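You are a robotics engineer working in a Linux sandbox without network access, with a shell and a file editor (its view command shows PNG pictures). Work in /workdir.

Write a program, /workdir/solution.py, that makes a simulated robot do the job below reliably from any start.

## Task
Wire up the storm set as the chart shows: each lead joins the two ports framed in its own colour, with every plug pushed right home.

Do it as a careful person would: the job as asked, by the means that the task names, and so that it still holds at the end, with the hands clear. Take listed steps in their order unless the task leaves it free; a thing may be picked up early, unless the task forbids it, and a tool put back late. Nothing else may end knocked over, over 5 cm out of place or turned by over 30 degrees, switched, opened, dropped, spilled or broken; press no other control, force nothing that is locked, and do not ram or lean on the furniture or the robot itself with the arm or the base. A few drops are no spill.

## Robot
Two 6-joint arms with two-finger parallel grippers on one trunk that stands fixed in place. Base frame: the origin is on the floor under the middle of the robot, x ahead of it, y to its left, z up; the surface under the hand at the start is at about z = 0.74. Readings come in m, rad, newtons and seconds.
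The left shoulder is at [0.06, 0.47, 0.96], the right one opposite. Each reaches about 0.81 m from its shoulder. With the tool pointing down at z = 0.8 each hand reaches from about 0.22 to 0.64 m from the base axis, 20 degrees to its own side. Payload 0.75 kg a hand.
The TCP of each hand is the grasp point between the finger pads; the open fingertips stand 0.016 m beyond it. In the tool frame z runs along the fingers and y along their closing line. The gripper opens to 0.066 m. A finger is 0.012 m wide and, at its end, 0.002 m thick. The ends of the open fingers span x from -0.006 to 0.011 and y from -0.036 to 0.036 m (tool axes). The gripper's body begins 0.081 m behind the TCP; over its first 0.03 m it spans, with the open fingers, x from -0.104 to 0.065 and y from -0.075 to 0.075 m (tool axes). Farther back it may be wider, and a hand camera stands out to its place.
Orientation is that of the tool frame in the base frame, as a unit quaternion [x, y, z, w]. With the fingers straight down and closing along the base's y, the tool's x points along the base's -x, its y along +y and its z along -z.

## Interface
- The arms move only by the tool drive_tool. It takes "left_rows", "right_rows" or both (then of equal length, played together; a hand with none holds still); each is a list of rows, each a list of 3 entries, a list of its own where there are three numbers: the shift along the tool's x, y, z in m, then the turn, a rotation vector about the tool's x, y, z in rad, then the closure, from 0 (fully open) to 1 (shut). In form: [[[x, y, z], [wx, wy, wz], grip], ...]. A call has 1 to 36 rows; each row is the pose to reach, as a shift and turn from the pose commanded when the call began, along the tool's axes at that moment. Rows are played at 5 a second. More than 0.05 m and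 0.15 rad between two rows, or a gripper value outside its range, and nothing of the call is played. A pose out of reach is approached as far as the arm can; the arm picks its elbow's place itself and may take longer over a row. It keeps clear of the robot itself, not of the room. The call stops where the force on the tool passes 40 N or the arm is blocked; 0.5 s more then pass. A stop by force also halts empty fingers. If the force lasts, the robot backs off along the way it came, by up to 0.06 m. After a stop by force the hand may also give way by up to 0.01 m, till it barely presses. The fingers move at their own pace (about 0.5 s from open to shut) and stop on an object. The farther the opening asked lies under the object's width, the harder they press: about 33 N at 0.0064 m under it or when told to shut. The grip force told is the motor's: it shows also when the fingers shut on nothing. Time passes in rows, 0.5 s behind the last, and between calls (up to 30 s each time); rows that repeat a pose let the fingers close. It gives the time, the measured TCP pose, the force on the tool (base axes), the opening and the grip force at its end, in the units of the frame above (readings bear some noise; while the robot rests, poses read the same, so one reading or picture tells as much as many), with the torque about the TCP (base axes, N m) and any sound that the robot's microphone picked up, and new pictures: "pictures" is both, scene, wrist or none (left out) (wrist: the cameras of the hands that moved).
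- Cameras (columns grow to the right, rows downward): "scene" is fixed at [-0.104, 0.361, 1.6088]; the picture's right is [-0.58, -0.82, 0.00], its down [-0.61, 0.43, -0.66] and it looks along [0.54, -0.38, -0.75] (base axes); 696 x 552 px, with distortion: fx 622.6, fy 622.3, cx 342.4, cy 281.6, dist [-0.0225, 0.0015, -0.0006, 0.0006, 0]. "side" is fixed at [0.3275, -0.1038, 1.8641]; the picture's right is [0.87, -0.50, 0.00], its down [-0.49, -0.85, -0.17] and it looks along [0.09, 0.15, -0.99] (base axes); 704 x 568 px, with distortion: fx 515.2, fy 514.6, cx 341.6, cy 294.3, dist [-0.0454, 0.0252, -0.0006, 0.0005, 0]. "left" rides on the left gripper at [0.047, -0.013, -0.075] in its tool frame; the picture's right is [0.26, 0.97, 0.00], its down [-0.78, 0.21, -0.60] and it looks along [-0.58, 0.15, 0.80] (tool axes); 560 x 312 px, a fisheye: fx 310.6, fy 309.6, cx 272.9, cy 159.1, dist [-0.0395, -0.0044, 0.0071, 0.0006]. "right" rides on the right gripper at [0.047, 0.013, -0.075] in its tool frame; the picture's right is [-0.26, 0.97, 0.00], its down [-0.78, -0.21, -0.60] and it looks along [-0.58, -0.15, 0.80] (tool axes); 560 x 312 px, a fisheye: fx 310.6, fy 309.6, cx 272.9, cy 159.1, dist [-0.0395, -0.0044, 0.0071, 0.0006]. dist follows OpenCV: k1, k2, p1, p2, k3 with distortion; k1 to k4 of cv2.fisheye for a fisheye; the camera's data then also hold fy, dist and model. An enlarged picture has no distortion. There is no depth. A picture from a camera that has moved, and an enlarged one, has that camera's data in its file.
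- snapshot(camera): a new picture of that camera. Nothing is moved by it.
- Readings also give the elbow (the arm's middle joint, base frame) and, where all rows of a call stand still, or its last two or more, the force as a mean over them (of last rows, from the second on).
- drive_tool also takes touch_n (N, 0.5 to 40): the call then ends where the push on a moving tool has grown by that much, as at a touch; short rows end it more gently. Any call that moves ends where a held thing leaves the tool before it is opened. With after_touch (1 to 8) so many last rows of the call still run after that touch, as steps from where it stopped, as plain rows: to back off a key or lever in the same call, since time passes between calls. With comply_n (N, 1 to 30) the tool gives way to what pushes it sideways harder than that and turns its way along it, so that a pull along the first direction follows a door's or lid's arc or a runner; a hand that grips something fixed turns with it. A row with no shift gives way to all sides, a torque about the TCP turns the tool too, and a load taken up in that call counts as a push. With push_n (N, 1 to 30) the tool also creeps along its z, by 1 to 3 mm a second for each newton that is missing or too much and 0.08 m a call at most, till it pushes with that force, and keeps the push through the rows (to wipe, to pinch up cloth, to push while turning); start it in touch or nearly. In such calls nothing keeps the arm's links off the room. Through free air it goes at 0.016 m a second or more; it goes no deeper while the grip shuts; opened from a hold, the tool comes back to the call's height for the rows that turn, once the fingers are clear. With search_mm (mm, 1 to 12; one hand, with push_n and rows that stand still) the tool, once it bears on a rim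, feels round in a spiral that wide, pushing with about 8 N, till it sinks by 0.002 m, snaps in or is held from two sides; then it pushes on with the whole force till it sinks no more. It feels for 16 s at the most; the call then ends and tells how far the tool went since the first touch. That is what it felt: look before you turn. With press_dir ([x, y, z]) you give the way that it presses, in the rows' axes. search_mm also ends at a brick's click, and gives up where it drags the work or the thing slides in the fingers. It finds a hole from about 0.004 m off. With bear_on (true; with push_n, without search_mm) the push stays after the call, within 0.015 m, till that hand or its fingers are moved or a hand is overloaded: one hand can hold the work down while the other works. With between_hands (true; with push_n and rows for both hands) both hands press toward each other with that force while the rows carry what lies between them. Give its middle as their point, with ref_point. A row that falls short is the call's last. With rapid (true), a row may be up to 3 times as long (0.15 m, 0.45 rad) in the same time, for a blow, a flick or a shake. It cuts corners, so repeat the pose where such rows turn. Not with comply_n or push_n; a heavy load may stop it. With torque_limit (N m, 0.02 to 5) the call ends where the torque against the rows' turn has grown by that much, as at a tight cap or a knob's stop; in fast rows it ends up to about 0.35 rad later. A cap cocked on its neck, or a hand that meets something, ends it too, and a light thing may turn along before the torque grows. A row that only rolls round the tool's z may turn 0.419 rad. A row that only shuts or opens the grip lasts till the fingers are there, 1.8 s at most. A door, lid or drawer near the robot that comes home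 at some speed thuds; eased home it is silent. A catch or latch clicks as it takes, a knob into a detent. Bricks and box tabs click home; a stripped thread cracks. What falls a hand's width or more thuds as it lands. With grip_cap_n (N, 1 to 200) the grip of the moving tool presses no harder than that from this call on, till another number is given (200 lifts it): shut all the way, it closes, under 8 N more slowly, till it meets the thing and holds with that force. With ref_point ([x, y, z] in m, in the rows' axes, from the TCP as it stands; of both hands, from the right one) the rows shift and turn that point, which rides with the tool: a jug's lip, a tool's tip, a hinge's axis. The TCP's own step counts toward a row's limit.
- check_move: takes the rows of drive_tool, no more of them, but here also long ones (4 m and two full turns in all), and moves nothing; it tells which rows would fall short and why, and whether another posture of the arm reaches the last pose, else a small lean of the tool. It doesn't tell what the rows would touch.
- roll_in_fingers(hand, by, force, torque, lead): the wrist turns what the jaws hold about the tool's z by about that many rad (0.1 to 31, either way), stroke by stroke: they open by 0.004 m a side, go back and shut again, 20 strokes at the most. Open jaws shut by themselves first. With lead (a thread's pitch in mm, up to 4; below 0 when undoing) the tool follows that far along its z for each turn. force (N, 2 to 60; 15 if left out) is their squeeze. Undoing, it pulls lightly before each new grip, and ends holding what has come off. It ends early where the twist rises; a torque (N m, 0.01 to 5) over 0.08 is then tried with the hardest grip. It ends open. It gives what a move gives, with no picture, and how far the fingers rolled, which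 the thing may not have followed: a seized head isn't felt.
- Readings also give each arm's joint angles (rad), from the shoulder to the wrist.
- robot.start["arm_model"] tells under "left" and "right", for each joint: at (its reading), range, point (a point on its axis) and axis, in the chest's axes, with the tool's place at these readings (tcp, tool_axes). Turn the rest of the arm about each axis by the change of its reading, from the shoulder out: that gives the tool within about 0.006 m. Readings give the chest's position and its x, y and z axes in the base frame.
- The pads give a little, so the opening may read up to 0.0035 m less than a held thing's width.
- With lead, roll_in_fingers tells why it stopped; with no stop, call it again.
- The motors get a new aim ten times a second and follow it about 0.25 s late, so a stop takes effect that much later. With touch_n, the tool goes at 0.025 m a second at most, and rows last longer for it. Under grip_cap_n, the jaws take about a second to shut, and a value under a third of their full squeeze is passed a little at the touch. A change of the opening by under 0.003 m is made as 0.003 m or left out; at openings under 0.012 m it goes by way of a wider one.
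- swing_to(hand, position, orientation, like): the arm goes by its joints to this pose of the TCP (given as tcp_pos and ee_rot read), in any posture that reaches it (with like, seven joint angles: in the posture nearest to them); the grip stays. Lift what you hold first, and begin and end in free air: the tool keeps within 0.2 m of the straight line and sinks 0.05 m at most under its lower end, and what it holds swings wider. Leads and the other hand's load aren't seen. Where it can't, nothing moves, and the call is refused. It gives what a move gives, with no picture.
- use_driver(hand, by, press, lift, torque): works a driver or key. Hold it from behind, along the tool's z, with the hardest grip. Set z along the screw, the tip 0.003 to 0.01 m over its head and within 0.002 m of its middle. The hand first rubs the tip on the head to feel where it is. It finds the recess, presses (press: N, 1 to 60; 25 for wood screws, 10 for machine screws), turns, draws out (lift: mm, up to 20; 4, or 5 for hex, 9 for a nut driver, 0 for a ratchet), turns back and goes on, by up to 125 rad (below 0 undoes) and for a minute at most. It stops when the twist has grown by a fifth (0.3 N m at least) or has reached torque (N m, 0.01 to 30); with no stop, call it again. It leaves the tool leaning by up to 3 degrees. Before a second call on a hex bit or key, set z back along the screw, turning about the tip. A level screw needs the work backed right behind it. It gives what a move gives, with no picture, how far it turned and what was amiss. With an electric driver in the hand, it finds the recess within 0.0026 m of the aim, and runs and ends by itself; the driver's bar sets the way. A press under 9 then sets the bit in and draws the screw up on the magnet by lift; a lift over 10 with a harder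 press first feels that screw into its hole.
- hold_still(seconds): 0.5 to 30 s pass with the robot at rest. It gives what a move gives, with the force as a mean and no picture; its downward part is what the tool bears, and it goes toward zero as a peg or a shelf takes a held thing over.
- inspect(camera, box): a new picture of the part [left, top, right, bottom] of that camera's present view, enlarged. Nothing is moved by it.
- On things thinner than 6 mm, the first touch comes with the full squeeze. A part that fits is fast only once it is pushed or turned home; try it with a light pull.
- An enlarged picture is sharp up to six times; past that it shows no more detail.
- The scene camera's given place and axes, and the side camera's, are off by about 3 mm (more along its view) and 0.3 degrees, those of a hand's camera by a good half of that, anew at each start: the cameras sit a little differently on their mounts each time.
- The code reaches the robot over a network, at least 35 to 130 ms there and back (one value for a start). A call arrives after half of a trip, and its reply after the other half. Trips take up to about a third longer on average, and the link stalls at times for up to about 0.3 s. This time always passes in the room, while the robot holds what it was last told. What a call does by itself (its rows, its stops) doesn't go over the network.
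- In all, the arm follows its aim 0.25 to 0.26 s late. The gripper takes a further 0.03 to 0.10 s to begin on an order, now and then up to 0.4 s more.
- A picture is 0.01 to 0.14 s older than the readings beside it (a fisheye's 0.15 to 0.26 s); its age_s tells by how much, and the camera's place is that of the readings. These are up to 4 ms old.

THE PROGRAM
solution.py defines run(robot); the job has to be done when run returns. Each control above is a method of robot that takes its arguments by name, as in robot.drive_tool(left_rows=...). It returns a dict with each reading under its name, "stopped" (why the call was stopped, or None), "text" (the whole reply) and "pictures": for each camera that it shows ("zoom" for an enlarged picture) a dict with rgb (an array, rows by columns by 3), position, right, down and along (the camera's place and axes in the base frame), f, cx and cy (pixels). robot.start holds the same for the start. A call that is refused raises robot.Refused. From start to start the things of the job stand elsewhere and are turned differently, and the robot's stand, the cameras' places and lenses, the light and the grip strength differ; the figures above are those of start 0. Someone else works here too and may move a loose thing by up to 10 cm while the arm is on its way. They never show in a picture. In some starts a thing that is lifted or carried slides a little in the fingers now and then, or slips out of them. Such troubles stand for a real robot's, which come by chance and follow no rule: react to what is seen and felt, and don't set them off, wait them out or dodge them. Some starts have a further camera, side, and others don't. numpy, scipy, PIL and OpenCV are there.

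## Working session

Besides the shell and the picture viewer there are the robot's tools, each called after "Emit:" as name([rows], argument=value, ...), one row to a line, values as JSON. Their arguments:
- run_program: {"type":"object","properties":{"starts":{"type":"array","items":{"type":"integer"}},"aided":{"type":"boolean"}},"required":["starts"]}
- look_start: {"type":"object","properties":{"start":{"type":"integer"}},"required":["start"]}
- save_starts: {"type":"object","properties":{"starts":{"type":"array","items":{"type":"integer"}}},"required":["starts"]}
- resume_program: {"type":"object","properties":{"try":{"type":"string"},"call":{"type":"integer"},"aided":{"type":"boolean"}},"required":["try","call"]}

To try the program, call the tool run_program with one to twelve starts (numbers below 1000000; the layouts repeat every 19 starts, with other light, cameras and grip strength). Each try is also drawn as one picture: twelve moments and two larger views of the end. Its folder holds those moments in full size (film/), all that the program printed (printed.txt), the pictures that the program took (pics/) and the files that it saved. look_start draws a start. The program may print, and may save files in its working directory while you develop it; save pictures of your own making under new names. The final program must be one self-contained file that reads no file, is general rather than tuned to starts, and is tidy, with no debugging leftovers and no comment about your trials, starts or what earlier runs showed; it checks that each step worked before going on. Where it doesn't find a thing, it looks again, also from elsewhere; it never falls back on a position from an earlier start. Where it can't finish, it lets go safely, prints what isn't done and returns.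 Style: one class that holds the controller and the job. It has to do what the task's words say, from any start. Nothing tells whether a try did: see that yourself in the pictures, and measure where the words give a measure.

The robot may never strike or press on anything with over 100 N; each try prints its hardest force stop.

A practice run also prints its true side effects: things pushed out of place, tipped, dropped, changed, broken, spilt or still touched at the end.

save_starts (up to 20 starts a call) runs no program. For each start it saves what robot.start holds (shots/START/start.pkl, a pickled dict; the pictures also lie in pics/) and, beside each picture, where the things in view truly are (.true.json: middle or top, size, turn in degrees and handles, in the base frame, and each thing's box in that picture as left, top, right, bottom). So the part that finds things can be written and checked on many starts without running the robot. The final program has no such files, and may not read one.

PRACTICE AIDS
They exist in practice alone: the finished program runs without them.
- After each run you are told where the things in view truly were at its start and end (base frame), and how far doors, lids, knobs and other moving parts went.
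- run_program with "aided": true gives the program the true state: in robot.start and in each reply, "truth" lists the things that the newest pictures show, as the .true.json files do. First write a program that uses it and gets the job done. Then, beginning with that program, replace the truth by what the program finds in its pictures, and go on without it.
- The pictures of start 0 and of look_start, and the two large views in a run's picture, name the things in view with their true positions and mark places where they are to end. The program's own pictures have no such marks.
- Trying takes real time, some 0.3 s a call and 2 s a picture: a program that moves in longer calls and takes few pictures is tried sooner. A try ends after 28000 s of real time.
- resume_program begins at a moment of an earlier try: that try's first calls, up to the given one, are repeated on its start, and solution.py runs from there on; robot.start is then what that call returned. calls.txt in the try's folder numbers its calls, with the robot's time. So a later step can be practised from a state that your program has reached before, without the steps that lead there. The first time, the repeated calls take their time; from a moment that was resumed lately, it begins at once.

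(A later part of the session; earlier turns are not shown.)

View /workdir/runs/012_start8/film.png

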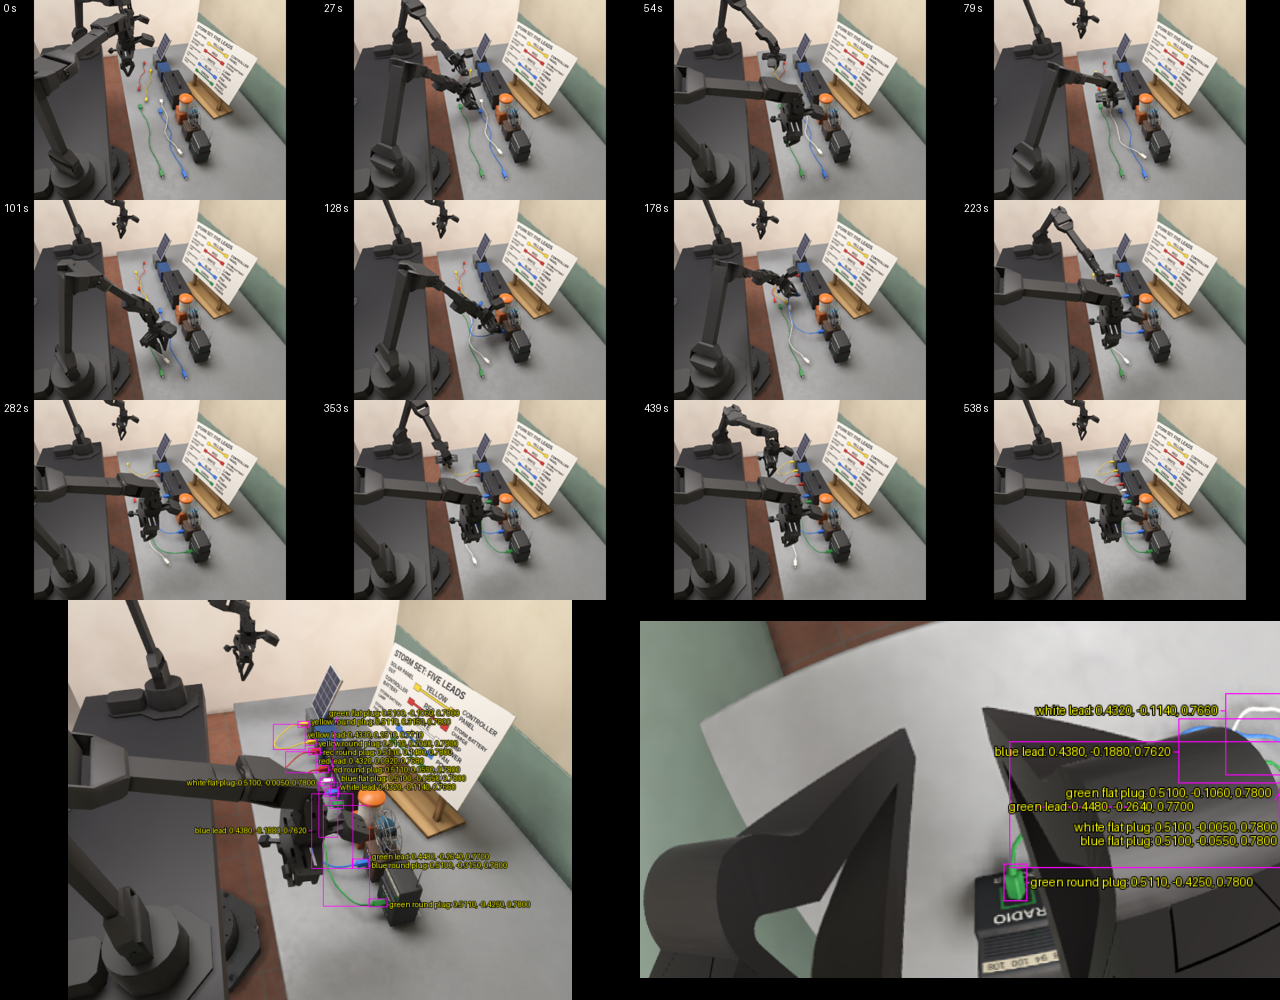

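```bash
cd /workdir; ls; wc -l src/*.py dev/*.py; cat src/a_geometry.py src/b_vision.py
```

```text
build.sh
dev
notes.txt
pics
runs
shots
solution.py
src
start0
v
   177 src/a_geometry.py
   268 src/b_vision.py
    87 src/c_plugs.py
   202 src/d_arms.py
   224 src/e_survey.py
   120 src/f_planning.py
   126 src/g_handling.py
    82 src/h_job.py
    12 dev/a1.py
    15 dev/a2.py
    19 dev/a3.py
    11 dev/a4.py
    24 dev/a5.py
    20 dev/a6.py
    22 dev/a7.py
    12 dev/a8.py
    25 dev/a9.py
    19 dev/b1.py
    12 dev/b2.py
    18 dev/b3.py
    20 dev/b4.py
    18 dev/b5.py
    35 dev/b6.py
    20 dev/b7.py
    75 dev/base.py
    24 dev/cam.py
    33 dev/ctl.py
    66 dev/frames.py
    71 dev/harness.py
    22 dev/head.py
    26 dev/kin.py
    18 dev/mont.py
    10 dev/off.py
     7 dev/run_survey.py
    37 dev/sil.py
    25 dev/t1.py
     6 dev/t2.py
    14 dev/t3.py
    12 dev/t4.py
    37 dev/t5.py
     4 dev/t6.py
    13 dev/t7.py
    23 dev/t8.py
    26 dev/t9.py
    59 dev/track.py
    10 dev/truth.py
  2206 total
"""Wire up the storm set: plug every lead into the two ports framed in its colour.

The hand cameras find the ports' frames, which also serve to calibrate both arms. Each
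plug is then found on the table, fetched to a free spot if it can't be taken where it
lies, steered into its port by sight and pushed until it snaps home.
"""
from functools import lru_cache
from itertools import product
from types import SimpleNamespace as Record

import cv2
import numpy as np
from scipy.optimize import least_squares
from scipy.spatial.transform import Rotation

COLOURS = ("yellow", "red", "white", "blue", "green")
SIDES = {"left": 1, "right": -1}
X, Y, Z = np.eye(3)

# The robot (m, rad, N).
SHOULDER = np.array([0.06, 0.47, 0.96])
UPPER_ARM, UPPER_ARM_BEND = np.hypot(0.05955, 0.3), np.arctan2(0.05955, 0.3)
FOREARM, HAND_LENGTH = 0.3, 0.2
JOINT_LOW = np.array([-2.9, -1.7, 0.55, -2.9, 0.25, -2.9])
JOINT_HIGH = np.array([2.9, 1.17, 3.0, 2.9, 2.1, 2.9])
JOINT_STIFFNESS = np.array([43, 265, 227, 78, 37, 10.4])
JOINT_COMFORT = np.array([0.2, 0.2, 0.4, 0.3, 0.35, 0.3])
STAND_FRONT, STAND_TOP, ARM_BASE_RADIUS = 0.175, 0.84, 0.075
FULL_OPENING = 0.066
FINGER_EDGE = np.array([[-0.0148, 0.0034, -0.025], [-0.0014, 0, 0.016], [0.009, 0, 0.016], [0.0132, 0.0093, -0.005]])

# The storm set (m). A plug's x axis runs to its tip, a port's into its device.
TABLE_HEIGHT = 0.74
PORT_HEIGHT = 0.04
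FRAME_HALF, FRAME_BAR = np.array([0.016, 0.015]), 0.003
BODY_HALF = {"round": np.array([0.014, 0.007, 0.007]), "flat": np.array([0.014, 0.009, 0.007])}
BODY_ROUNDING = 0.0032
TIP_LENGTH = {"round": 0.010, "flat": 0.009}
BOOT_END = 0.024
DEVICE_OVERHANG, DEVICE_HEIGHT = 0.05, 0.19

# The way of working (m, rad).
PLUGGING_TILTS = np.radians([42, 48])
JAW_ROOM = 0.009
LOOK_BACK = 0.045


# ---------------------------------------------------------------- geometry

def about_x(angle):
    c, s = np.cos(angle), np.sin(angle)
    return np.array([[1, 0, 0], [0, c, -s], [0, s, c]])


def about_y(angle):
    c, s = np.cos(angle), np.sin(angle)
    return np.array([[c, 0, s], [0, 1, 0], [-s, 0, c]])


def about_z(angle):
    c, s = np.cos(angle), np.sin(angle)
    return np.array([[c, -s, 0], [s, c, 0], [0, 0, 1]])


def turn(vector):
    return cv2.Rodrigues(np.array(vector, float))[0]


def turn_between(start, end):
    """The rotation vector from one set of axes to another, in the first one's axes."""
    return Rotation.from_matrix(start.T @ end).as_rotvec()


def length(vectors):
    return np.linalg.norm(vectors, axis=-1)


def hand_axes(yaw, tilt, roll=0.0):
    """Tool axes with the fingers leaning towards `yaw` by `tilt`, rolled about that heading."""
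    return about_z(yaw) @ about_x(roll) @ about_y(np.pi - tilt)


def heading(axes):
    return np.arctan2(axes[1, 0], axes[0, 0])


def moved(position, axes, x):
    """A pose shifted and turned along its own axes."""
    return position + axes @ x[:3], axes @ turn(x[3:6])


def drawn_back(position, axes, way):
    return position - way * axes[:, 2], axes


def hand_pose(position, axes, grip):
    """Where the TCP is when a plug that lies in the fingers as `grip` tells has this pose."""
    tool = axes @ grip.R.T
    return position - tool @ grip.p, tool


def distance_to_segment(points, start, end):
    span = end - start
    along = np.clip((points - start) @ span / max(span @ span, 1e-12), 0, 1)
    return length(points - start - np.multiply.outer(along, span))


def forward(side, q):
    """TCP position and axes of an arm at the joint angles q."""
    waist = about_z(-side * q[0])
    forearm = waist @ about_y(q[1] + q[2])
    axes = forearm @ about_z(-side * q[3]) @ about_y(q[4]) @ about_z(-side * q[5])
    elbow = SHOULDER * [1, side, 1] + UPPER_ARM * waist @ about_y(q[1] + UPPER_ARM_BEND)[:, 2]
    return elbow + FOREARM * forearm[:, 2] + HAND_LENGTH * axes[:, 2], axes


def inverse(side, position, axes):
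    """Joint angles for a TCP pose, elbow up; out of reach, the elbow comes out straight."""
    wrist = position - HAND_LENGTH * axes[:, 2] - SHOULDER * [1, side, 1]
    waist = np.arctan2(wrist[1], wrist[0])
    cosine = (wrist @ wrist - UPPER_ARM ** 2 - FOREARM ** 2) / (2 * UPPER_ARM * FOREARM)
    bend = np.arccos(np.clip(cosine, -1, 1))
    upper = (np.arctan2(np.hypot(wrist[0], wrist[1]), wrist[2])
             - np.arctan2(FOREARM * np.sin(bend), UPPER_ARM + FOREARM * np.cos(bend)))
    rest = (about_z(waist) @ about_y(upper + bend)).T @ axes
    return np.array([-side * waist, upper - UPPER_ARM_BEND, bend + UPPER_ARM_BEND,
                     -side * np.arctan2(rest[1, 2], rest[0, 2]), np.arccos(np.clip(rest[2, 2], -1, 1)),
                     -side * np.arctan2(rest[2, 1], -rest[2, 0])])


def jacobian(side, q, joints=6):
    """How the TCP's position changes with each of the first joints."""
    here = forward(side, q)[0]
    return np.array([forward(side, q + 1e-6 * step)[0] - here for step in np.eye(6)[:joints]]).T / 1e-6


def joint_lag(side, q):
    """How far each joint sags from its command, and how far friction holds it back."""
    pointing = about_z(side * q[0]) @ forward(side, q)[1][:, 2]
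    load = np.array([1, np.sin(q[1] + UPPER_ARM_BEND), np.sin(q[1] + q[2]), pointing[0]])
    sag = [0, load @ [-2.5, 13.6, 18.9, -3.8], load @ [-3.0, 2.8, 7.3, 6.4], 2, 1, -1]
    friction = [4.2, load @ [6.3, 9.6, 7.2, 5.3], load @ [3.8, 1.7, 4.1, 0.1], 4, 4.4, 3.4]
    return np.array(sag) / 1000, np.array(friction) / 1000


def finger_edges(opening):
    """The corners of both fingertips as a hand's camera sees them, in the tool frame."""
    edge = FINGER_EDGE + [0, opening / 2, 0]
    return np.array([edge, edge * [1, -1, 1]])


@lru_cache
def hand_points(opening):
    """Points on the outside of the hand, in the tool frame."""
    depth = np.r_[np.arange(0.016, -0.03, -0.004), -0.04, -0.05]
    levels = [-0.05, -0.03, 0.0, 0.016]
    edges = [np.interp(depth, levels, x) for x in ([-0.028, -0.021, -0.007, -0.0014], [0.027, 0.019, 0.012, 0.009])]
    thickness = np.interp(depth, levels, [0.029, 0.025, 0.009, 0.002])
    fingers = [np.c_[x, opening / 2 + part * thickness, depth] for x in edges for part in (0.2, 1)]
    rail = [[x, y, z] for x, z in ((-0.02, -0.075), (0.016, -0.075), (-0.03, -0.1), (0.026, -0.1))
            for y in (0.025, 0.05, 0.075)]
    camera = [[x, y, z] for x, z in ((0.055, -0.071), (0.065, -0.083)) for y in (0.008, 0.026)]
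    block = [[-0.102, 0.023, -0.095], [-0.111, 0.023, -0.119], [-0.075, 0.023, -0.138]]
    wrist = [[x, 0.035, z] for x in (-0.035, 0.035) for z in (-0.15, -0.23)]
    half = np.vstack(fingers + [rail, camera, block, wrist])
    return np.vstack([half, half * [1, -1, 1]])


def rounded_box(half):
    """Points on the surface of a plug's body."""
    a, b = np.meshgrid(*[np.linspace(0, np.pi / 2, 6)] * 2)
    octant = np.stack([np.cos(a) * np.cos(b), np.sin(a) * np.cos(b), np.sin(b)], -1).reshape(-1, 3)
    corner = half - BODY_ROUNDING + BODY_ROUNDING * np.unique(octant.round(9), axis=0)
    return np.vstack([corner * [i, j, k] for i in (-1, 1) for j in (-1, 1) for k in (-1, 1)])


BODY_POINTS = {kind: rounded_box(half) for kind, half in BODY_HALF.items()}


# ---------------------------------------------------------------- pictures

def camera_pose(picture):
    u, _, vt = np.linalg.svd(np.array([picture["right"], picture["down"], picture["along"]], float).T)
    return np.array(picture["position"], float), u @ vt


def project(view, points):
    local = (np.asarray(points) - view.p) @ view.R
    return view.f * local[..., :2] / np.maximum(local[..., 2:], 1e-4) + view.c


def rays(view, pixels):
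    return np.c_[(pixels - view.c) / view.f, np.ones(len(pixels))] @ view.R.T


def pixels_per_metre(view, point):
    return view.f / ((point - view.p) @ view.R[:, 2])


def inside(view, pixels, border=3):
    return ((pixels > border) & (pixels < np.array(view.rgb.shape[1::-1]) - 1 - border)).all(-1)


def sample(image, pixels):
    return cv2.remap(image, pixels.astype(np.float32), None, cv2.INTER_LINEAR, borderMode=cv2.BORDER_REPLICATE)


def blur(image, sigma):
    return cv2.GaussianBlur(image, (0, 0), sigma)


def colour_strength(rgb, colour):
    r, g, b = np.moveaxis(rgb.astype(np.float32), -1, 0)
    if colour == "yellow":
        return np.minimum(r, g) - b
    if colour == "red":
        return r - np.maximum(g, b)
    if colour == "green":
        return g - np.maximum(r, 0.8 * b)
    if colour == "blue":
        return b - 0.7 * r - 0.3 * g
    return np.minimum(np.minimum(r, g), b)


def colour_name(rgb):
    r, g, b = rgb
    if min(rgb) > 0.68 * max(rgb):
        return "white"
    if b >= max(r, g):
        return "blue"
    return "red" if g < 0.62 * r else "yellow" if g < 1.15 * r else "green"


# ---------------------------------------------------------------- fitting outlines to edges

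def fall_across(image, outline, pixels, reach):
    """How much the image falls across an outline; `pixels` has a column for each trial place."""
    step = outline.normals[:, None] * reach
    fall = sample(image, pixels - step) - sample(image, pixels + step)
    return fall if outline.hue is None else (fall * outline.hue[:, None]).sum(-1)


def best_shift(image, outline, x, span, width, enough):
    """The shift in pixels that lays an outline best on the image's edges, and their mean contrast."""
    steps = np.linspace(-span, span, 2 * int(np.ceil(span / width)) + 1)
    shifts = np.stack(np.meshgrid(steps, steps), -1).reshape(-1, 2)
    fall = fall_across(image, outline, outline.pixels(x)[:, None] + shifts, width)
    contrast = np.tanh(fall / enough).mean(0)
    return shifts[contrast.argmax()], contrast.max()


def nearest_edges(image, outline, pixels, reach):
    """Where the image falls most steeply across each point of an outline, and how steeply."""
    steps = np.arange(-reach - 0.5, reach + 0.51, 0.5)
    places = pixels[:, None] + outline.normals[:, None] * steps[:, None]
    along = outline.normals[:, None, ::-1] * [-1, 1]
    fall = sum(fall_across(image, outline, places + k * along, 0.75) for k in (-1, 0, 1)) / 3
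    peak = fall.argmax(1)
    index, row = np.clip(peak, 1, len(steps) - 2), np.arange(len(pixels))
    before, at, after = (fall[row, index + k] for k in (-1, 0, 1))
    offset = steps[index] + 0.5 * np.clip(0.5 * (before - after) / np.minimum(before - 2 * at + after, -1e-6), -1, 1)
    return pixels + outline.normals * offset[:, None], at * (peak == index)


def fit_outline(view, image, make_outline, start, expected, spread, reaches):
    """Fit the parameters of an outline to the image's edges, given what is expected of them."""
    x, spread = np.array(start, float), np.array(spread, float)
    for reach in reaches:
        outline = make_outline(x)
        pixels = outline.pixels(x)
        edges, strength = nearest_edges(image, outline, pixels, max(reach, 2))
        strength = strength / outline.strength
        usable = inside(view, pixels) & (strength > max(0.3 * np.percentile(strength, 80), 1e-6))
        if usable.sum() < 12:
            return None
        for _ in range(3):
            pixels = outline.pixels(x)
            miss = ((edges - pixels) * outline.normals).sum(1)
            slopes = np.array([((outline.pixels(x + 1e-3 * step) - pixels) * outline.normals).sum(1)
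                               for step in np.diag(spread)]).T / 1e-3
            noise = max(0.2, 1.5 * np.median(abs(miss[usable])))
            weight = usable / (1 + (miss / noise / 2) ** 2) ** 2 / noise ** 2 * min(1, 100 / usable.sum())
            x = x + spread * np.linalg.solve(slopes.T @ (slopes * weight[:, None]) + np.eye(len(x)),
                                             slopes.T @ (weight * miss) - (x - expected) / spread)
    return Record(x=x, noise=noise, share=np.mean(usable & (abs(miss) < max(1.0, reaches[-1] / 2))))


def flat_outline(view, position, axes, points, normals, hue=None, strength=1.0):
    """The outline of marks on a device's face: x moves the face and, if given, widens the marks."""
    def pixels(x, shift=0.0):
        p, R = moved(position, axes, x)
        return project(view, (points + normals * sum(x[6:]) + shift) @ R.T + p)

    def make(x):
        along = pixels(x, 1e-4 * np.cross(normals, X)) - pixels(x)
        across = along[:, ::-1] * [-1, 1] / length(along)[:, None]
        across *= np.sign(((pixels(x, 1e-4 * normals) - pixels(x)) * across).sum(1))[:, None]
        return Record(pixels=pixels, normals=across, hue=hue, strength=strength)
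    return make


def finger_outline(view, mount):
    """The silhouette of the fingertips: x moves the camera on its mount."""
    def sides(x):
        p, R = moved(*mount, x)
        corners = project(Record(p=p, R=R, f=view.f, c=view.c), finger_edges(view.opening))
        return np.linspace(corners[:, :-1], corners[:, 1:], 20)[2:-2]

    def make(x):
        points = sides(x)
        normals = (points[-1] - points[0])[..., ::-1] * [1, -1]
        outward = ((points[0] - points.mean((0, 2))[:, None]) * normals).sum(-1)
        normals = np.broadcast_to(normals * (np.sign(outward) / length(normals))[..., None], points.shape)
        return Record(pixels=lambda x: sides(x).reshape(-1, 2), normals=normals.reshape(-1, 2), hue=None, strength=1.0)
    return make


def body_outline(view, kind, position, axes, held, count=120):
    """The silhouette of a plug's body, less what its boot and the fingers hide: x moves the body."""
    def make(x):
        p, R = moved(position, axes, x)
        corners = project(view, BODY_POINTS[kind] @ R.T + p)
        hull = cv2.convexHull(corners.astype(np.float32), returnPoints=False)[:, 0]
        hull = np.r_[hull, hull[0]]
        sides = np.diff(corners[hull], axis=0)
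        way = np.r_[0, np.cumsum(length(sides))]
        stations = (np.arange(count) + 0.5) / count * way[-1]
        points = np.array([np.interp(stations, way, column) for column in BODY_POINTS[kind][hull].T]).T
        normals = sides[np.searchsorted(way, stations) - 1][:, ::-1] * [1, -1]
        around = project(view, points @ R.T + p)
        normals *= (np.sign(((around - corners.mean(0)) * normals).sum(1)) / length(normals))[:, None]
        boot = project(view, p - np.outer([BODY_HALF[kind][0], BOOT_END + 0.004], R[:, 0]))
        free = distance_to_segment(around, *boot) > 0.0038 * pixels_per_metre(view, p)
        if held:
            towards = np.sign((view.p - p) @ R)
            free &= (points[:, 1] * towards[1] < BODY_HALF[kind][1] - 0.002) | (points[:, 0] * towards[0] > 0.009)

        def pixels(x):
            p, R = moved(position, axes, x)
            return project(view, points[free] @ R.T + p)
        return Record(pixels=pixels, normals=normals[free], hue=None, strength=1.0)
    return make


# ---------------------------------------------------------------- ports

def frame_edges():
    points, normals = [], []
    for half, outward in ((FRAME_HALF, 1), (FRAME_HALF - FRAME_BAR, -1)):
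        for side in np.array([[1, 0], [0, 1], [-1, 0], [0, -1]]):
            for along in np.linspace(-0.011, 0.011, 14):
                points.append(np.r_[0, side * half + side[::-1] * along])
                normals.append(np.r_[0, side * outward])
    return np.array(points), np.array(normals, float)


FRAME_POINTS, FRAME_NORMALS = frame_edges()
FRAME_CORNERS = np.array([[0, i * FRAME_HALF[0], j * FRAME_HALF[1]] for i in (-1, 1) for j in (-1, 1)])


def hollow_quads(image, levels):
    """The corners of four-sided rings that stand out at any of these levels."""
    quads = []
    for level in levels:
        contours, tree = cv2.findContours((image > level).astype(np.uint8), cv2.RETR_CCOMP, cv2.CHAIN_APPROX_NONE)
        for hole, (*_, parent) in zip(contours, tree[0] if contours else []):
            if parent < 0 or len(hole) < 40:
                continue
            ring = contours[parent]
            area = cv2.contourArea(ring)
            quad = cv2.approxPolyDP(ring, 0.04 * cv2.arcLength(ring, True), True)[:, 0]
            if (len(quad) == 4 and 0.4 < cv2.contourArea(hole) / area < 0.85 and cv2.contourArea(quad) > 0.85 * area
                    and all(length(other - quad[0]).min() > 6 for other in quads)):
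                quads.append(quad.astype(float))
    return quads


def find_frames(view):
    """The coloured frames of the ports in a picture, each with its pose."""
    frames = []
    for colour in COLOURS:
        image = blur(colour_strength(view.rgb, colour), 0.8)
        for quad in hollow_quads(image, range(40, 220, 22) if colour == "white" else (10, 16, 24, 35, 50, 70, 95)):
            sight = rays(view, quad)
            if (sight[:, 0] < 0.1).any():
                continue
            sight /= sight[:, :1]
            size = np.sqrt(cv2.contourArea(sight[:, 1:].astype(np.float32)))
            guess = view.p + sight.mean(0) * FRAME_HALF.sum() / size
            if abs(guess[2] - TABLE_HEIGHT - PORT_HEIGHT) > 0.06:
                continue
            scale = pixels_per_metre(view, guess)
            fit = fit_outline(view, image, flat_outline(view, guess, np.eye(3), FRAME_POINTS, FRAME_NORMALS),
                              np.zeros(7), np.zeros(7), [0.03] * 3 + [0.15] * 3 + [0.0005],
                              scale * np.array([0.003, 0.002, 0.0012, 0.001, 0.0006]))
            if fit is None or fit.share < 0.8 or abs(fit.x[6]) > 0.0007 or length(fit.x[3:6]) > 0.3:
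                continue
            p, R = moved(guess, np.eye(3), fit.x)
            bars = project(view, (FRAME_POINTS - FRAME_NORMALS * FRAME_BAR / 2) @ R.T + p)
            if (colour_name(np.median(sample(view.rgb, bars[None])[0], 0)) == colour
                    and all(length(p - other.p) > 0.02 for other in frames)):
                frames.append(Record(colour=colour, p=p, R=R, corners=project(view, FRAME_CORNERS @ R.T + p)))
    return frames


def port_kind(view, frame):
    """Whether the bright rim inside a frame is round or flat."""
    angles = np.linspace(0, 2 * np.pi, 40)
    rims = {"round": 0.0036 * np.c_[0 * angles, np.cos(angles), np.sin(angles)],
            "flat": np.array([[0, y, z] for y in (-0.0069, 0.0069) for z in np.linspace(-0.003, 0.003, 10)])}
    image = blur(colour_strength(view.rgb, "white"), 1.0)
    return max(rims, key=lambda kind: np.median(sample(image, project(view, rims[kind] @ frame.R.T + frame.p)[None])))


def learn_face(view, frame, pitch=0.0002):
    """The edges of all that is printed round a port: frame, rim and lettering."""
    z, y = np.meshgrid(np.arange(-0.033, 0.034, pitch), np.arange(-0.03, 0.03, pitch), indexing="ij")
    pixels = project(view, np.stack([0 * y, y, z], -1) @ frame.R.T + frame.p)
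    image = blur(sample(np.sqrt(view.rgb.astype(np.float32)), pixels), 1.0)
    along_y, along_z = cv2.Sobel(image, -1, 1, 0) / 8, cv2.Sobel(image, -1, 0, 1) / 8
    angle = 0.5 * np.arctan2(2 * (along_y * along_z).sum(-1), (along_y ** 2 - along_z ** 2).sum(-1))
    normal = np.stack([np.cos(angle), np.sin(angle)], -1)
    rise = along_y * normal[..., :1] + along_z * normal[..., 1:]
    strength = length(rise)
    grid = np.stack(np.indices(strength.shape)[::-1], -1)
    before, after = sample(strength, grid - normal), sample(strength, grid + normal)
    edge = ((strength > np.maximum(before, 0.35)) & (strength >= after) & inside(view, pixels, 10)
            & ((abs(y) < FRAME_HALF[0] + 0.0025) | (abs(z) > FRAME_HALF[1] + 0.003)))
    edge = tuple(index[::max(1, edge.sum() // 1200)] for index in np.nonzero(edge))
    shift = 0.5 * (before - after)[edge] / np.minimum((before - 2 * strength + after)[edge], -1e-6)
    normals = np.c_[0 * shift, normal[edge]]
    return Record(points=np.c_[0 * shift, y[edge], z[edge]] + normals * shift[:, None] * pitch, normals=normals,
                  hue=-rise[edge] / strength[edge][:, None], strength=strength[edge])


def track_port(view, port):
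    """The pose of a port, from whatever of its surroundings shows between the fingers."""
    image = blur(np.sqrt(view.rgb.astype(np.float32)), 0.8)
    face, scale = port.face, pixels_per_metre(view, port.p)
    make = flat_outline(view, port.p, port.R, face.points, face.normals, face.hue, face.strength)
    shift, _ = best_shift(image, make(np.zeros(6)), np.zeros(6), 0.003 * scale, 0.0003 * scale, 1.5)
    start = np.r_[port.R.T @ view.R[:, :2] @ shift / scale, 0, 0, 0]
    fit = fit_outline(view, image, make, start, np.zeros(6), [0.001, 0.002, 0.002] + [0.004] * 3,
                      scale * np.array([0.0008, 0.0006, 0.0004]))
    return moved(port.p, port.R, fit.x) if fit and fit.share > 0.12 else None
```

```bash
cd /workdir; cat src/c_plugs.py src/d_arms.py
```

```text
# ---------------------------------------------------------------- plugs

UNSEEN, BARE, OTHER = -1, len(COLOURS), len(COLOURS) + 1
MAP_PITCH = 0.0015


def finger_mask(view, mount):
    """The pixels that the fingers fill."""
    mask = np.zeros(view.rgb.shape[:2], np.uint8)
    for a, b, c, d in project(Record(p=mount[0], R=mount[1], f=view.f, c=view.c), finger_edges(view.opening)):
        cv2.fillConvexPoly(mask, np.array([b + 12 * (a - b), b, c, c + 12 * (d - c)], np.int32), 1)
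    return cv2.dilate(mask, np.ones((15, 15), np.uint8))


def label_table(view, grid, hidden):
    """What a picture shows at each point of a grid on the table: a lead's colour, bare table or other."""
    pixels = project(view, grid)
    seen = inside(view, pixels) & (sample(hidden, pixels) == 0)
    if seen.sum() < 1000:
        return np.full(seen.shape, UNSEEN)
    rgb = sample(view.rgb, pixels) + np.float32(1)
    greys = rgb[seen & (rgb.min(-1) > 0.7 * rgb.max(-1)) & (rgb.min(-1) > 60)]
    rgb /= np.median(greys, 0) if len(greys) else 150
    r, g, b = np.moveaxis(rgb, -1, 0)
    brightness, grey = rgb.mean(-1), rgb.min(-1) > 0.82 * rgb.max(-1)
    bare = seen & grey & (brightness > 0.6)
    for _ in range(2):
        weight = bare.astype(np.float32)
        around = blur(brightness * weight, 0.014 / MAP_PITCH) / (blur(weight, 0.014 / MAP_PITCH) + 1e-6)
        white = grey & (brightness > 1.1 * around) & (brightness > 0.85)
        bare &= ~white
    masks = {"yellow": (b < 0.62 * g) & (g > 0.72 * r) & (g < 1.1 * r), "red": np.maximum(g, b) < 0.58 * r,
             "white": white, "blue": (r < 0.68 * b) & (g < 0.9 * b), "green": (r < 0.72 * g) & (b < 0.85 * g)}
    return np.select([~seen] + [masks[colour] for colour in COLOURS] + [bare], [UNSEEN, *range(BARE + 1)], OTHER)


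def map_cells(grid, points):
    cells = np.rint((points[..., :2] - grid[0, 0, :2]) / MAP_PITCH).astype(int)
    return tuple(np.moveaxis(np.clip(cells, 0, np.array(grid.shape[:2]) - 1), -1, 0))


def patch(along, across):
    """Points all over a level rectangle."""
    return np.array([[x, y, 0] for x in np.arange(*along, 0.003) for y in np.arange(*across, 0.003)])


def fit_plug(view, plug, spread, span, trials=(), held=False):
    """A plug as a picture shows it, from the best of some trial moves and of shifts within `span`."""
    image, scale = blur(colour_strength(view.rgb, plug.colour), 0.8), pixels_per_metre(view, plug.p)
    make = body_outline(view, plug.kind, plug.p, plug.R, held)
    trials = [np.zeros(6), *np.array(trials, float)]
    shifts, contrasts = zip(*[best_shift(image, make(x), x, span * scale, 0.001 * scale, 25) for x in trials])
    best = np.argmax(contrasts)
    start = trials[best] + np.r_[plug.R.T @ view.R[:, :2] @ shifts[best] / scale, 0, 0, 0]
    fit = fit_outline(view, image, make, start, np.zeros(6), spread, scale * np.geomspace(0.002, 0.0006, 5))
    if fit is None or fit.share < 0.5:
        return None
    p, R = moved(plug.p, plug.R, fit.x)
    return Record(colour=plug.colour, kind=plug.kind, p=p, R=R, quality=fit.share - fit.noise / scale / 0.001)


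def find_plugs(view, grid, labels):
    """The plugs that lie in a picture, given its map of the table. A plug points away from its cord."""
    yaws = np.outer(np.linspace(-1.5, 1.5, 14), np.eye(6)[5])
    fan = np.array([[[-way, (way - 0.014) * aside, 0] for aside in np.linspace(-0.9, 0.9, 21)]
                    for way in np.linspace(0.018, 0.042, 9)])
    plugs = []
    for index, colour in enumerate(COLOURS):
        mask = (labels == index).astype(np.uint8)
        depth = cv2.distanceTransform(cv2.morphologyEx(mask, cv2.MORPH_CLOSE, np.ones((3, 3))), cv2.DIST_L2, 5)
        _, _, sizes, centres = cv2.connectedComponentsWithStats((depth * MAP_PITCH > 0.0055).astype(np.uint8))
        for area, (column, row) in zip(sizes[1:, cv2.CC_STAT_AREA] * MAP_PITCH ** 2, centres[1:]):
            if not 10e-6 < area < 800e-6:
                continue
            fits = [fit_plug(view, Record(colour=colour, kind=kind, p=grid[round(row), round(column)], R=np.eye(3)),
                             [0.004, 0.004, 0.0015, 0.03, 0.03, 3], 0.003, yaws) for kind in BODY_HALF]
            plug = max(filter(None, fits), key=lambda fit: fit.quality, default=None)
            if plug is None or plug.quality < 0.45:
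                continue
            both_ways = [about_z(heading(plug.R) + half) for half in (0, np.pi)]
            cords = [mask[map_cells(grid, plug.p + fan @ R.T)].any(1).mean() for R in both_ways]
            if np.ptp(cords) > 0.3:
                plug.R = both_ways[np.argmax(cords)]
                plugs.append(plug)
    return plugs


class StormSet:
    """The controller of both arms and the job that they do."""

    def __init__(self, robot):
        self.robot = robot
        self.reading = robot.start
        self.arms = {}
        for hand, side in SIDES.items():
            p, R = self.read_pose(hand)
            picture = robot.start["pictures"][hand]
            camera_p, camera_R = camera_pose(picture)
            self.arms[hand] = Record(side=side, command=(p, R), adrift=True, opening=FULL_OPENING, lens=picture,
                                     mount=(R.T @ (camera_p - p), R.T @ camera_R), errors=np.zeros(12),
                                     mount_error=np.zeros(6), bias=np.zeros(6), load=None)
        self.row = None
        self.table = TABLE_HEIGHT
        self.ports = []
        self.sightings = []
        self.plugs = []
        self.spans = {}
        self.grid = self.labels = None

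    # ------------------------------------------------------------ moving the arms

    def read_pose(self, hand):
        return (np.array(self.reading[hand + "_tcp_pos"], float),
                Rotation.from_quat(self.reading[hand + "_ee_rot"]).as_matrix())

    def joints(self, hand):
        """An arm's joint angles, with the calibrated errors of their readings taken out."""
        arm = self.arms[hand]
        return inverse(arm.side, *self.read_pose(hand)) + arm.errors[:6]

    def pose(self, hand):
        return forward(SIDES[hand], self.joints(hand))

    def grip_width(self, hand):
        return self.reading[hand + "_gripper_width"]

    def swing(self, hand, position, axes):
        """Go to a pose in free air, which also makes sure of what the arm is commanded to."""
        arm = self.arms[hand]
        q = inverse(arm.side, position, axes) - arm.errors[:6]
        p, R = forward(arm.side, q)
        self.reading = self.robot.swing_to(hand=hand, position=p.tolist(), like=np.insert(q, 2, 0).tolist(),
                                           orientation=Rotation.from_matrix(R).as_quat().tolist())
        arm.command, arm.adrift = (p, R), False
        self.check_stop([hand])

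    def check_stop(self, hands):
        if self.reading["stopped"]:
            for hand in hands:
                self.arms[hand].command, self.arms[hand].adrift = self.read_pose(hand), True
            raise RuntimeError(self.reading["stopped"])

    def play(self, commands, hold=0):
        """Send each hand through its commanded poses, and rest at the last for `hold` rows."""
        count = max(map(len, commands.values())) + hold
        for first in range(0, count, 36):
            rows = {}
            for hand, poses in commands.items():
                arm = self.arms[hand]
                part = [poses[min(i, len(poses) - 1)] for i in range(first, min(first + 36, count))]
                here, axes = arm.command
                rows[hand + "_rows"] = [[(axes.T @ (p - here)).tolist(), turn_between(axes, R).tolist(),
                                         1 - arm.opening / FULL_OPENING] for p, R in part]
            self.reading = self.robot.drive_tool(**rows)
            for hand, poses in commands.items():
                self.arms[hand].command = poses[min(first + 35, len(poses) - 1)]
            self.check_stop(commands)

    def commands_for(self, hand, path, force=None):
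        """The poses to command so that the soft joints really follow a path, pushing with a force."""
        arm = self.arms[hand]
        before, last = self.joints(hand), inverse(arm.side, *arm.command)
        poses = [arm.command]
        for q in path:
            sag, friction = joint_lag(arm.side, q)
            aim = q - arm.errors[:6] - arm.bias - sag + friction * np.clip((q - before) * len(path) / 0.002, -1, 1)
            if force is not None:
                aim += jacobian(arm.side, q).T @ force / JOINT_STIFFNESS
            for parts in range(1, 100):
                steps = [forward(arm.side, between) for between in np.linspace(last, aim, parts + 1)[1:]]
                if all(length(b[0] - a[0]) < 0.049 and length(turn_between(a[1], b[1])) < 0.147
                       for a, b in zip(poses[-1:] + steps, steps)):
                    break
            poses += steps
            before, last = q, aim
        return poses[1:]

    def follow(self, paths, hold=0, force=None):
        """Follow joint paths; in free air, what is left over corrects the next command."""
        starts = {hand: self.joints(hand) for hand in paths}
        self.play({hand: self.commands_for(hand, path, force) for hand, path in paths.items()}, hold)
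        if force is None:
            for hand, path in paths.items():
                arm, q = self.arms[hand], self.joints(hand)
                arm.bias = np.clip(arm.bias + 0.5 * (q - path[-1]) * (abs(q - starts[hand]) > 0.004), -0.008, 0.008)

    def move(self, hand, position, axes, pace=0.02, hold=0, force=None):
        """Move the TCP in a straight line, by `pace` a row at most."""
        here, now = self.pose(hand)
        spin = turn_between(now, axes)
        count = int(max(length(position - here) / pace, length(spin) / 0.08)) + 1
        path = [inverse(SIDES[hand], here + (position - here) * share, now @ turn(spin * share))
                for share in np.arange(1, count + 1) / count]
        self.follow({hand: path}, hold, force)

    def set_fingers(self, hand, opening):
        self.arms[hand].opening = opening
        self.play({hand: [self.arms[hand].command]}, hold=1)

    def route(self, hand, position, axes):
        """A joint path to a pose that keeps the TCP near the straight line and the hand in free air."""
        arm = self.arms[hand]
        shape = hand_points(round(max(arm.opening, self.grip_width(hand)), 3))
        ends = [self.joints(hand), inverse(arm.side, position, axes)]
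        poses = [forward(arm.side, q) for q in ends]

        def gaps(p, R):
            points = shape @ R.T + p
            floor = np.where(points[:, 0] < STAND_FRONT, STAND_TOP - 0.03, self.table)
            return np.array([self.distance_to_row(points).min(), (points[:, 2] - floor).min()])

        at_ends, path = [gaps(*pose) for pose in poses], [ends[0]]
        for share in np.linspace(0, 1, 25)[1:-1]:
            wanted = np.min([[0.02, 0.06], at_ends[0] + 0.2 * share, at_ends[1] + 0.2 * (1 - share)], axis=0)
            on_line = poses[0][0] + (poses[1][0] - poses[0][0]) * share
            q = ends[0] + (ends[1] - ends[0]) * share
            for _ in range(5):
                p, R = forward(arm.side, q)
                back, up = np.maximum(wanted - gaps(on_line, R), 0)
                slopes = jacobian(arm.side, q, 3)
                q[:3] += np.linalg.solve(slopes.T @ slopes + 1e-3 * np.eye(3),
                                         slopes.T @ (on_line - back * X + up * Z - p))
                q[:3] = np.clip(q[:3], JOINT_LOW[:3], JOINT_HIGH[:3])
            path.append(q)
        path = np.array(path + [ends[1]])
        poses = [forward(arm.side, q) for q in path]
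        rows = np.r_[0, np.cumsum([max(length(b[0] - a[0]) / 0.036, length(turn_between(a[1], b[1])) / 0.125,
                                       abs(step).max() / 0.18, 1e-6)
                                   for a, b, step in zip(poses, poses[1:], np.diff(path, axis=0))])]
        stations = np.linspace(0, rows[-1], int(rows[-1]) + 2)[1:]
        return np.array([np.interp(stations, rows, joint) for joint in path.T]).T

    def travel(self, goals, hold=2):
        """Take each hand through free air to its goal, and check that it got there."""
        for attempt in range(2):
            for hand in goals:
                if self.arms[hand].adrift:
                    p, R = self.pose(hand)
                    self.swing(hand, p + 0.015 * Z, R)
            self.follow({hand: self.route(hand, *goal) for hand, goal in goals.items()}, hold)
            for hand, (position, axes) in goals.items():
                p, R = self.pose(hand)
                self.arms[hand].adrift = length(p - position) > 0.009 or length(turn_between(R, axes)) > 0.06
            if not any(self.arms[hand].adrift for hand in goals):
                return
        raise RuntimeError("an arm did not get where it was sent")

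    def bring(self, hand, position, axes):
        """Travel with one hand while the other one gets out of its way."""
        goals = {other: self.parked(other) for other in SIDES
                 if length(self.pose(other)[0] - self.parked(other)[0]) > 0.05}
        self.travel({**goals, hand: (position, axes)})

    # ------------------------------------------------------------ where a hand can be

    def distance_to_row(self, points):
        return (self.row.p - points) @ self.row.R[:, 0]

    def distance_to_devices(self, points):
        places = [port.p[1] for port in self.ports]
        beside = np.maximum(points[..., 1] - max(places), min(places) - points[..., 1]) - DEVICE_OVERHANG
        return np.max([self.distance_to_row(points), beside, points[..., 2] - self.table - DEVICE_HEIGHT], axis=0)

    def clearance(self, position, axes, opening, but=None):
        """The least room between a hand and the devices, the robot's stand, the table and other plugs."""
        shape = hand_points(round(opening, 3))
        points = shape @ axes.T + position
        gaps = [self.distance_to_devices(points), np.maximum(points[:, 0] - STAND_FRONT, points[:, 2] - STAND_TOP),
                points[shape[:, 2] < -0.045, 2] - self.table - 0.006]
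        for plug in self.plugs + [self.seated(port) for port in self.ports if port.filled]:
            if length(plug.p - position) < 0.2 and (but is None or length(plug.p - but.p) > 0.012):
                ends = plug.p - 0.02 * plug.R[:, 0], plug.p + 0.014 * plug.R[:, 0]
                gaps.append(distance_to_segment(points, *ends) - BODY_HALF[plug.kind][1])
        return min(gap.min() for gap in gaps)

    def strain(self, hand, position, axes):
        """How near a pose brings an arm to its limits: 0 is at ease, infinite is beyond them."""
        arm = self.arms[hand]
        q = inverse(arm.side, position, axes)
        room = np.minimum(q - arm.errors[:6] - JOINT_LOW, JOINT_HIGH - q + arm.errors[:6])
        return np.inf if room.min() < 0 else np.sum(np.clip(1 - room / JOINT_COMFORT, 0, 1) ** 2)

    def twist(self, hand, start, end):
        """How far the hand turns on its way between two poses, beyond the shortest turn."""
        path = np.linspace(inverse(SIDES[hand], *start), inverse(SIDES[hand], *end), 7)
        axes = [forward(SIDES[hand], q)[1] for q in path]
        return sum(length(turn_between(*pair)) for pair in zip(axes, axes[1:])) - length(turn_between(start[1], end[1]))
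```

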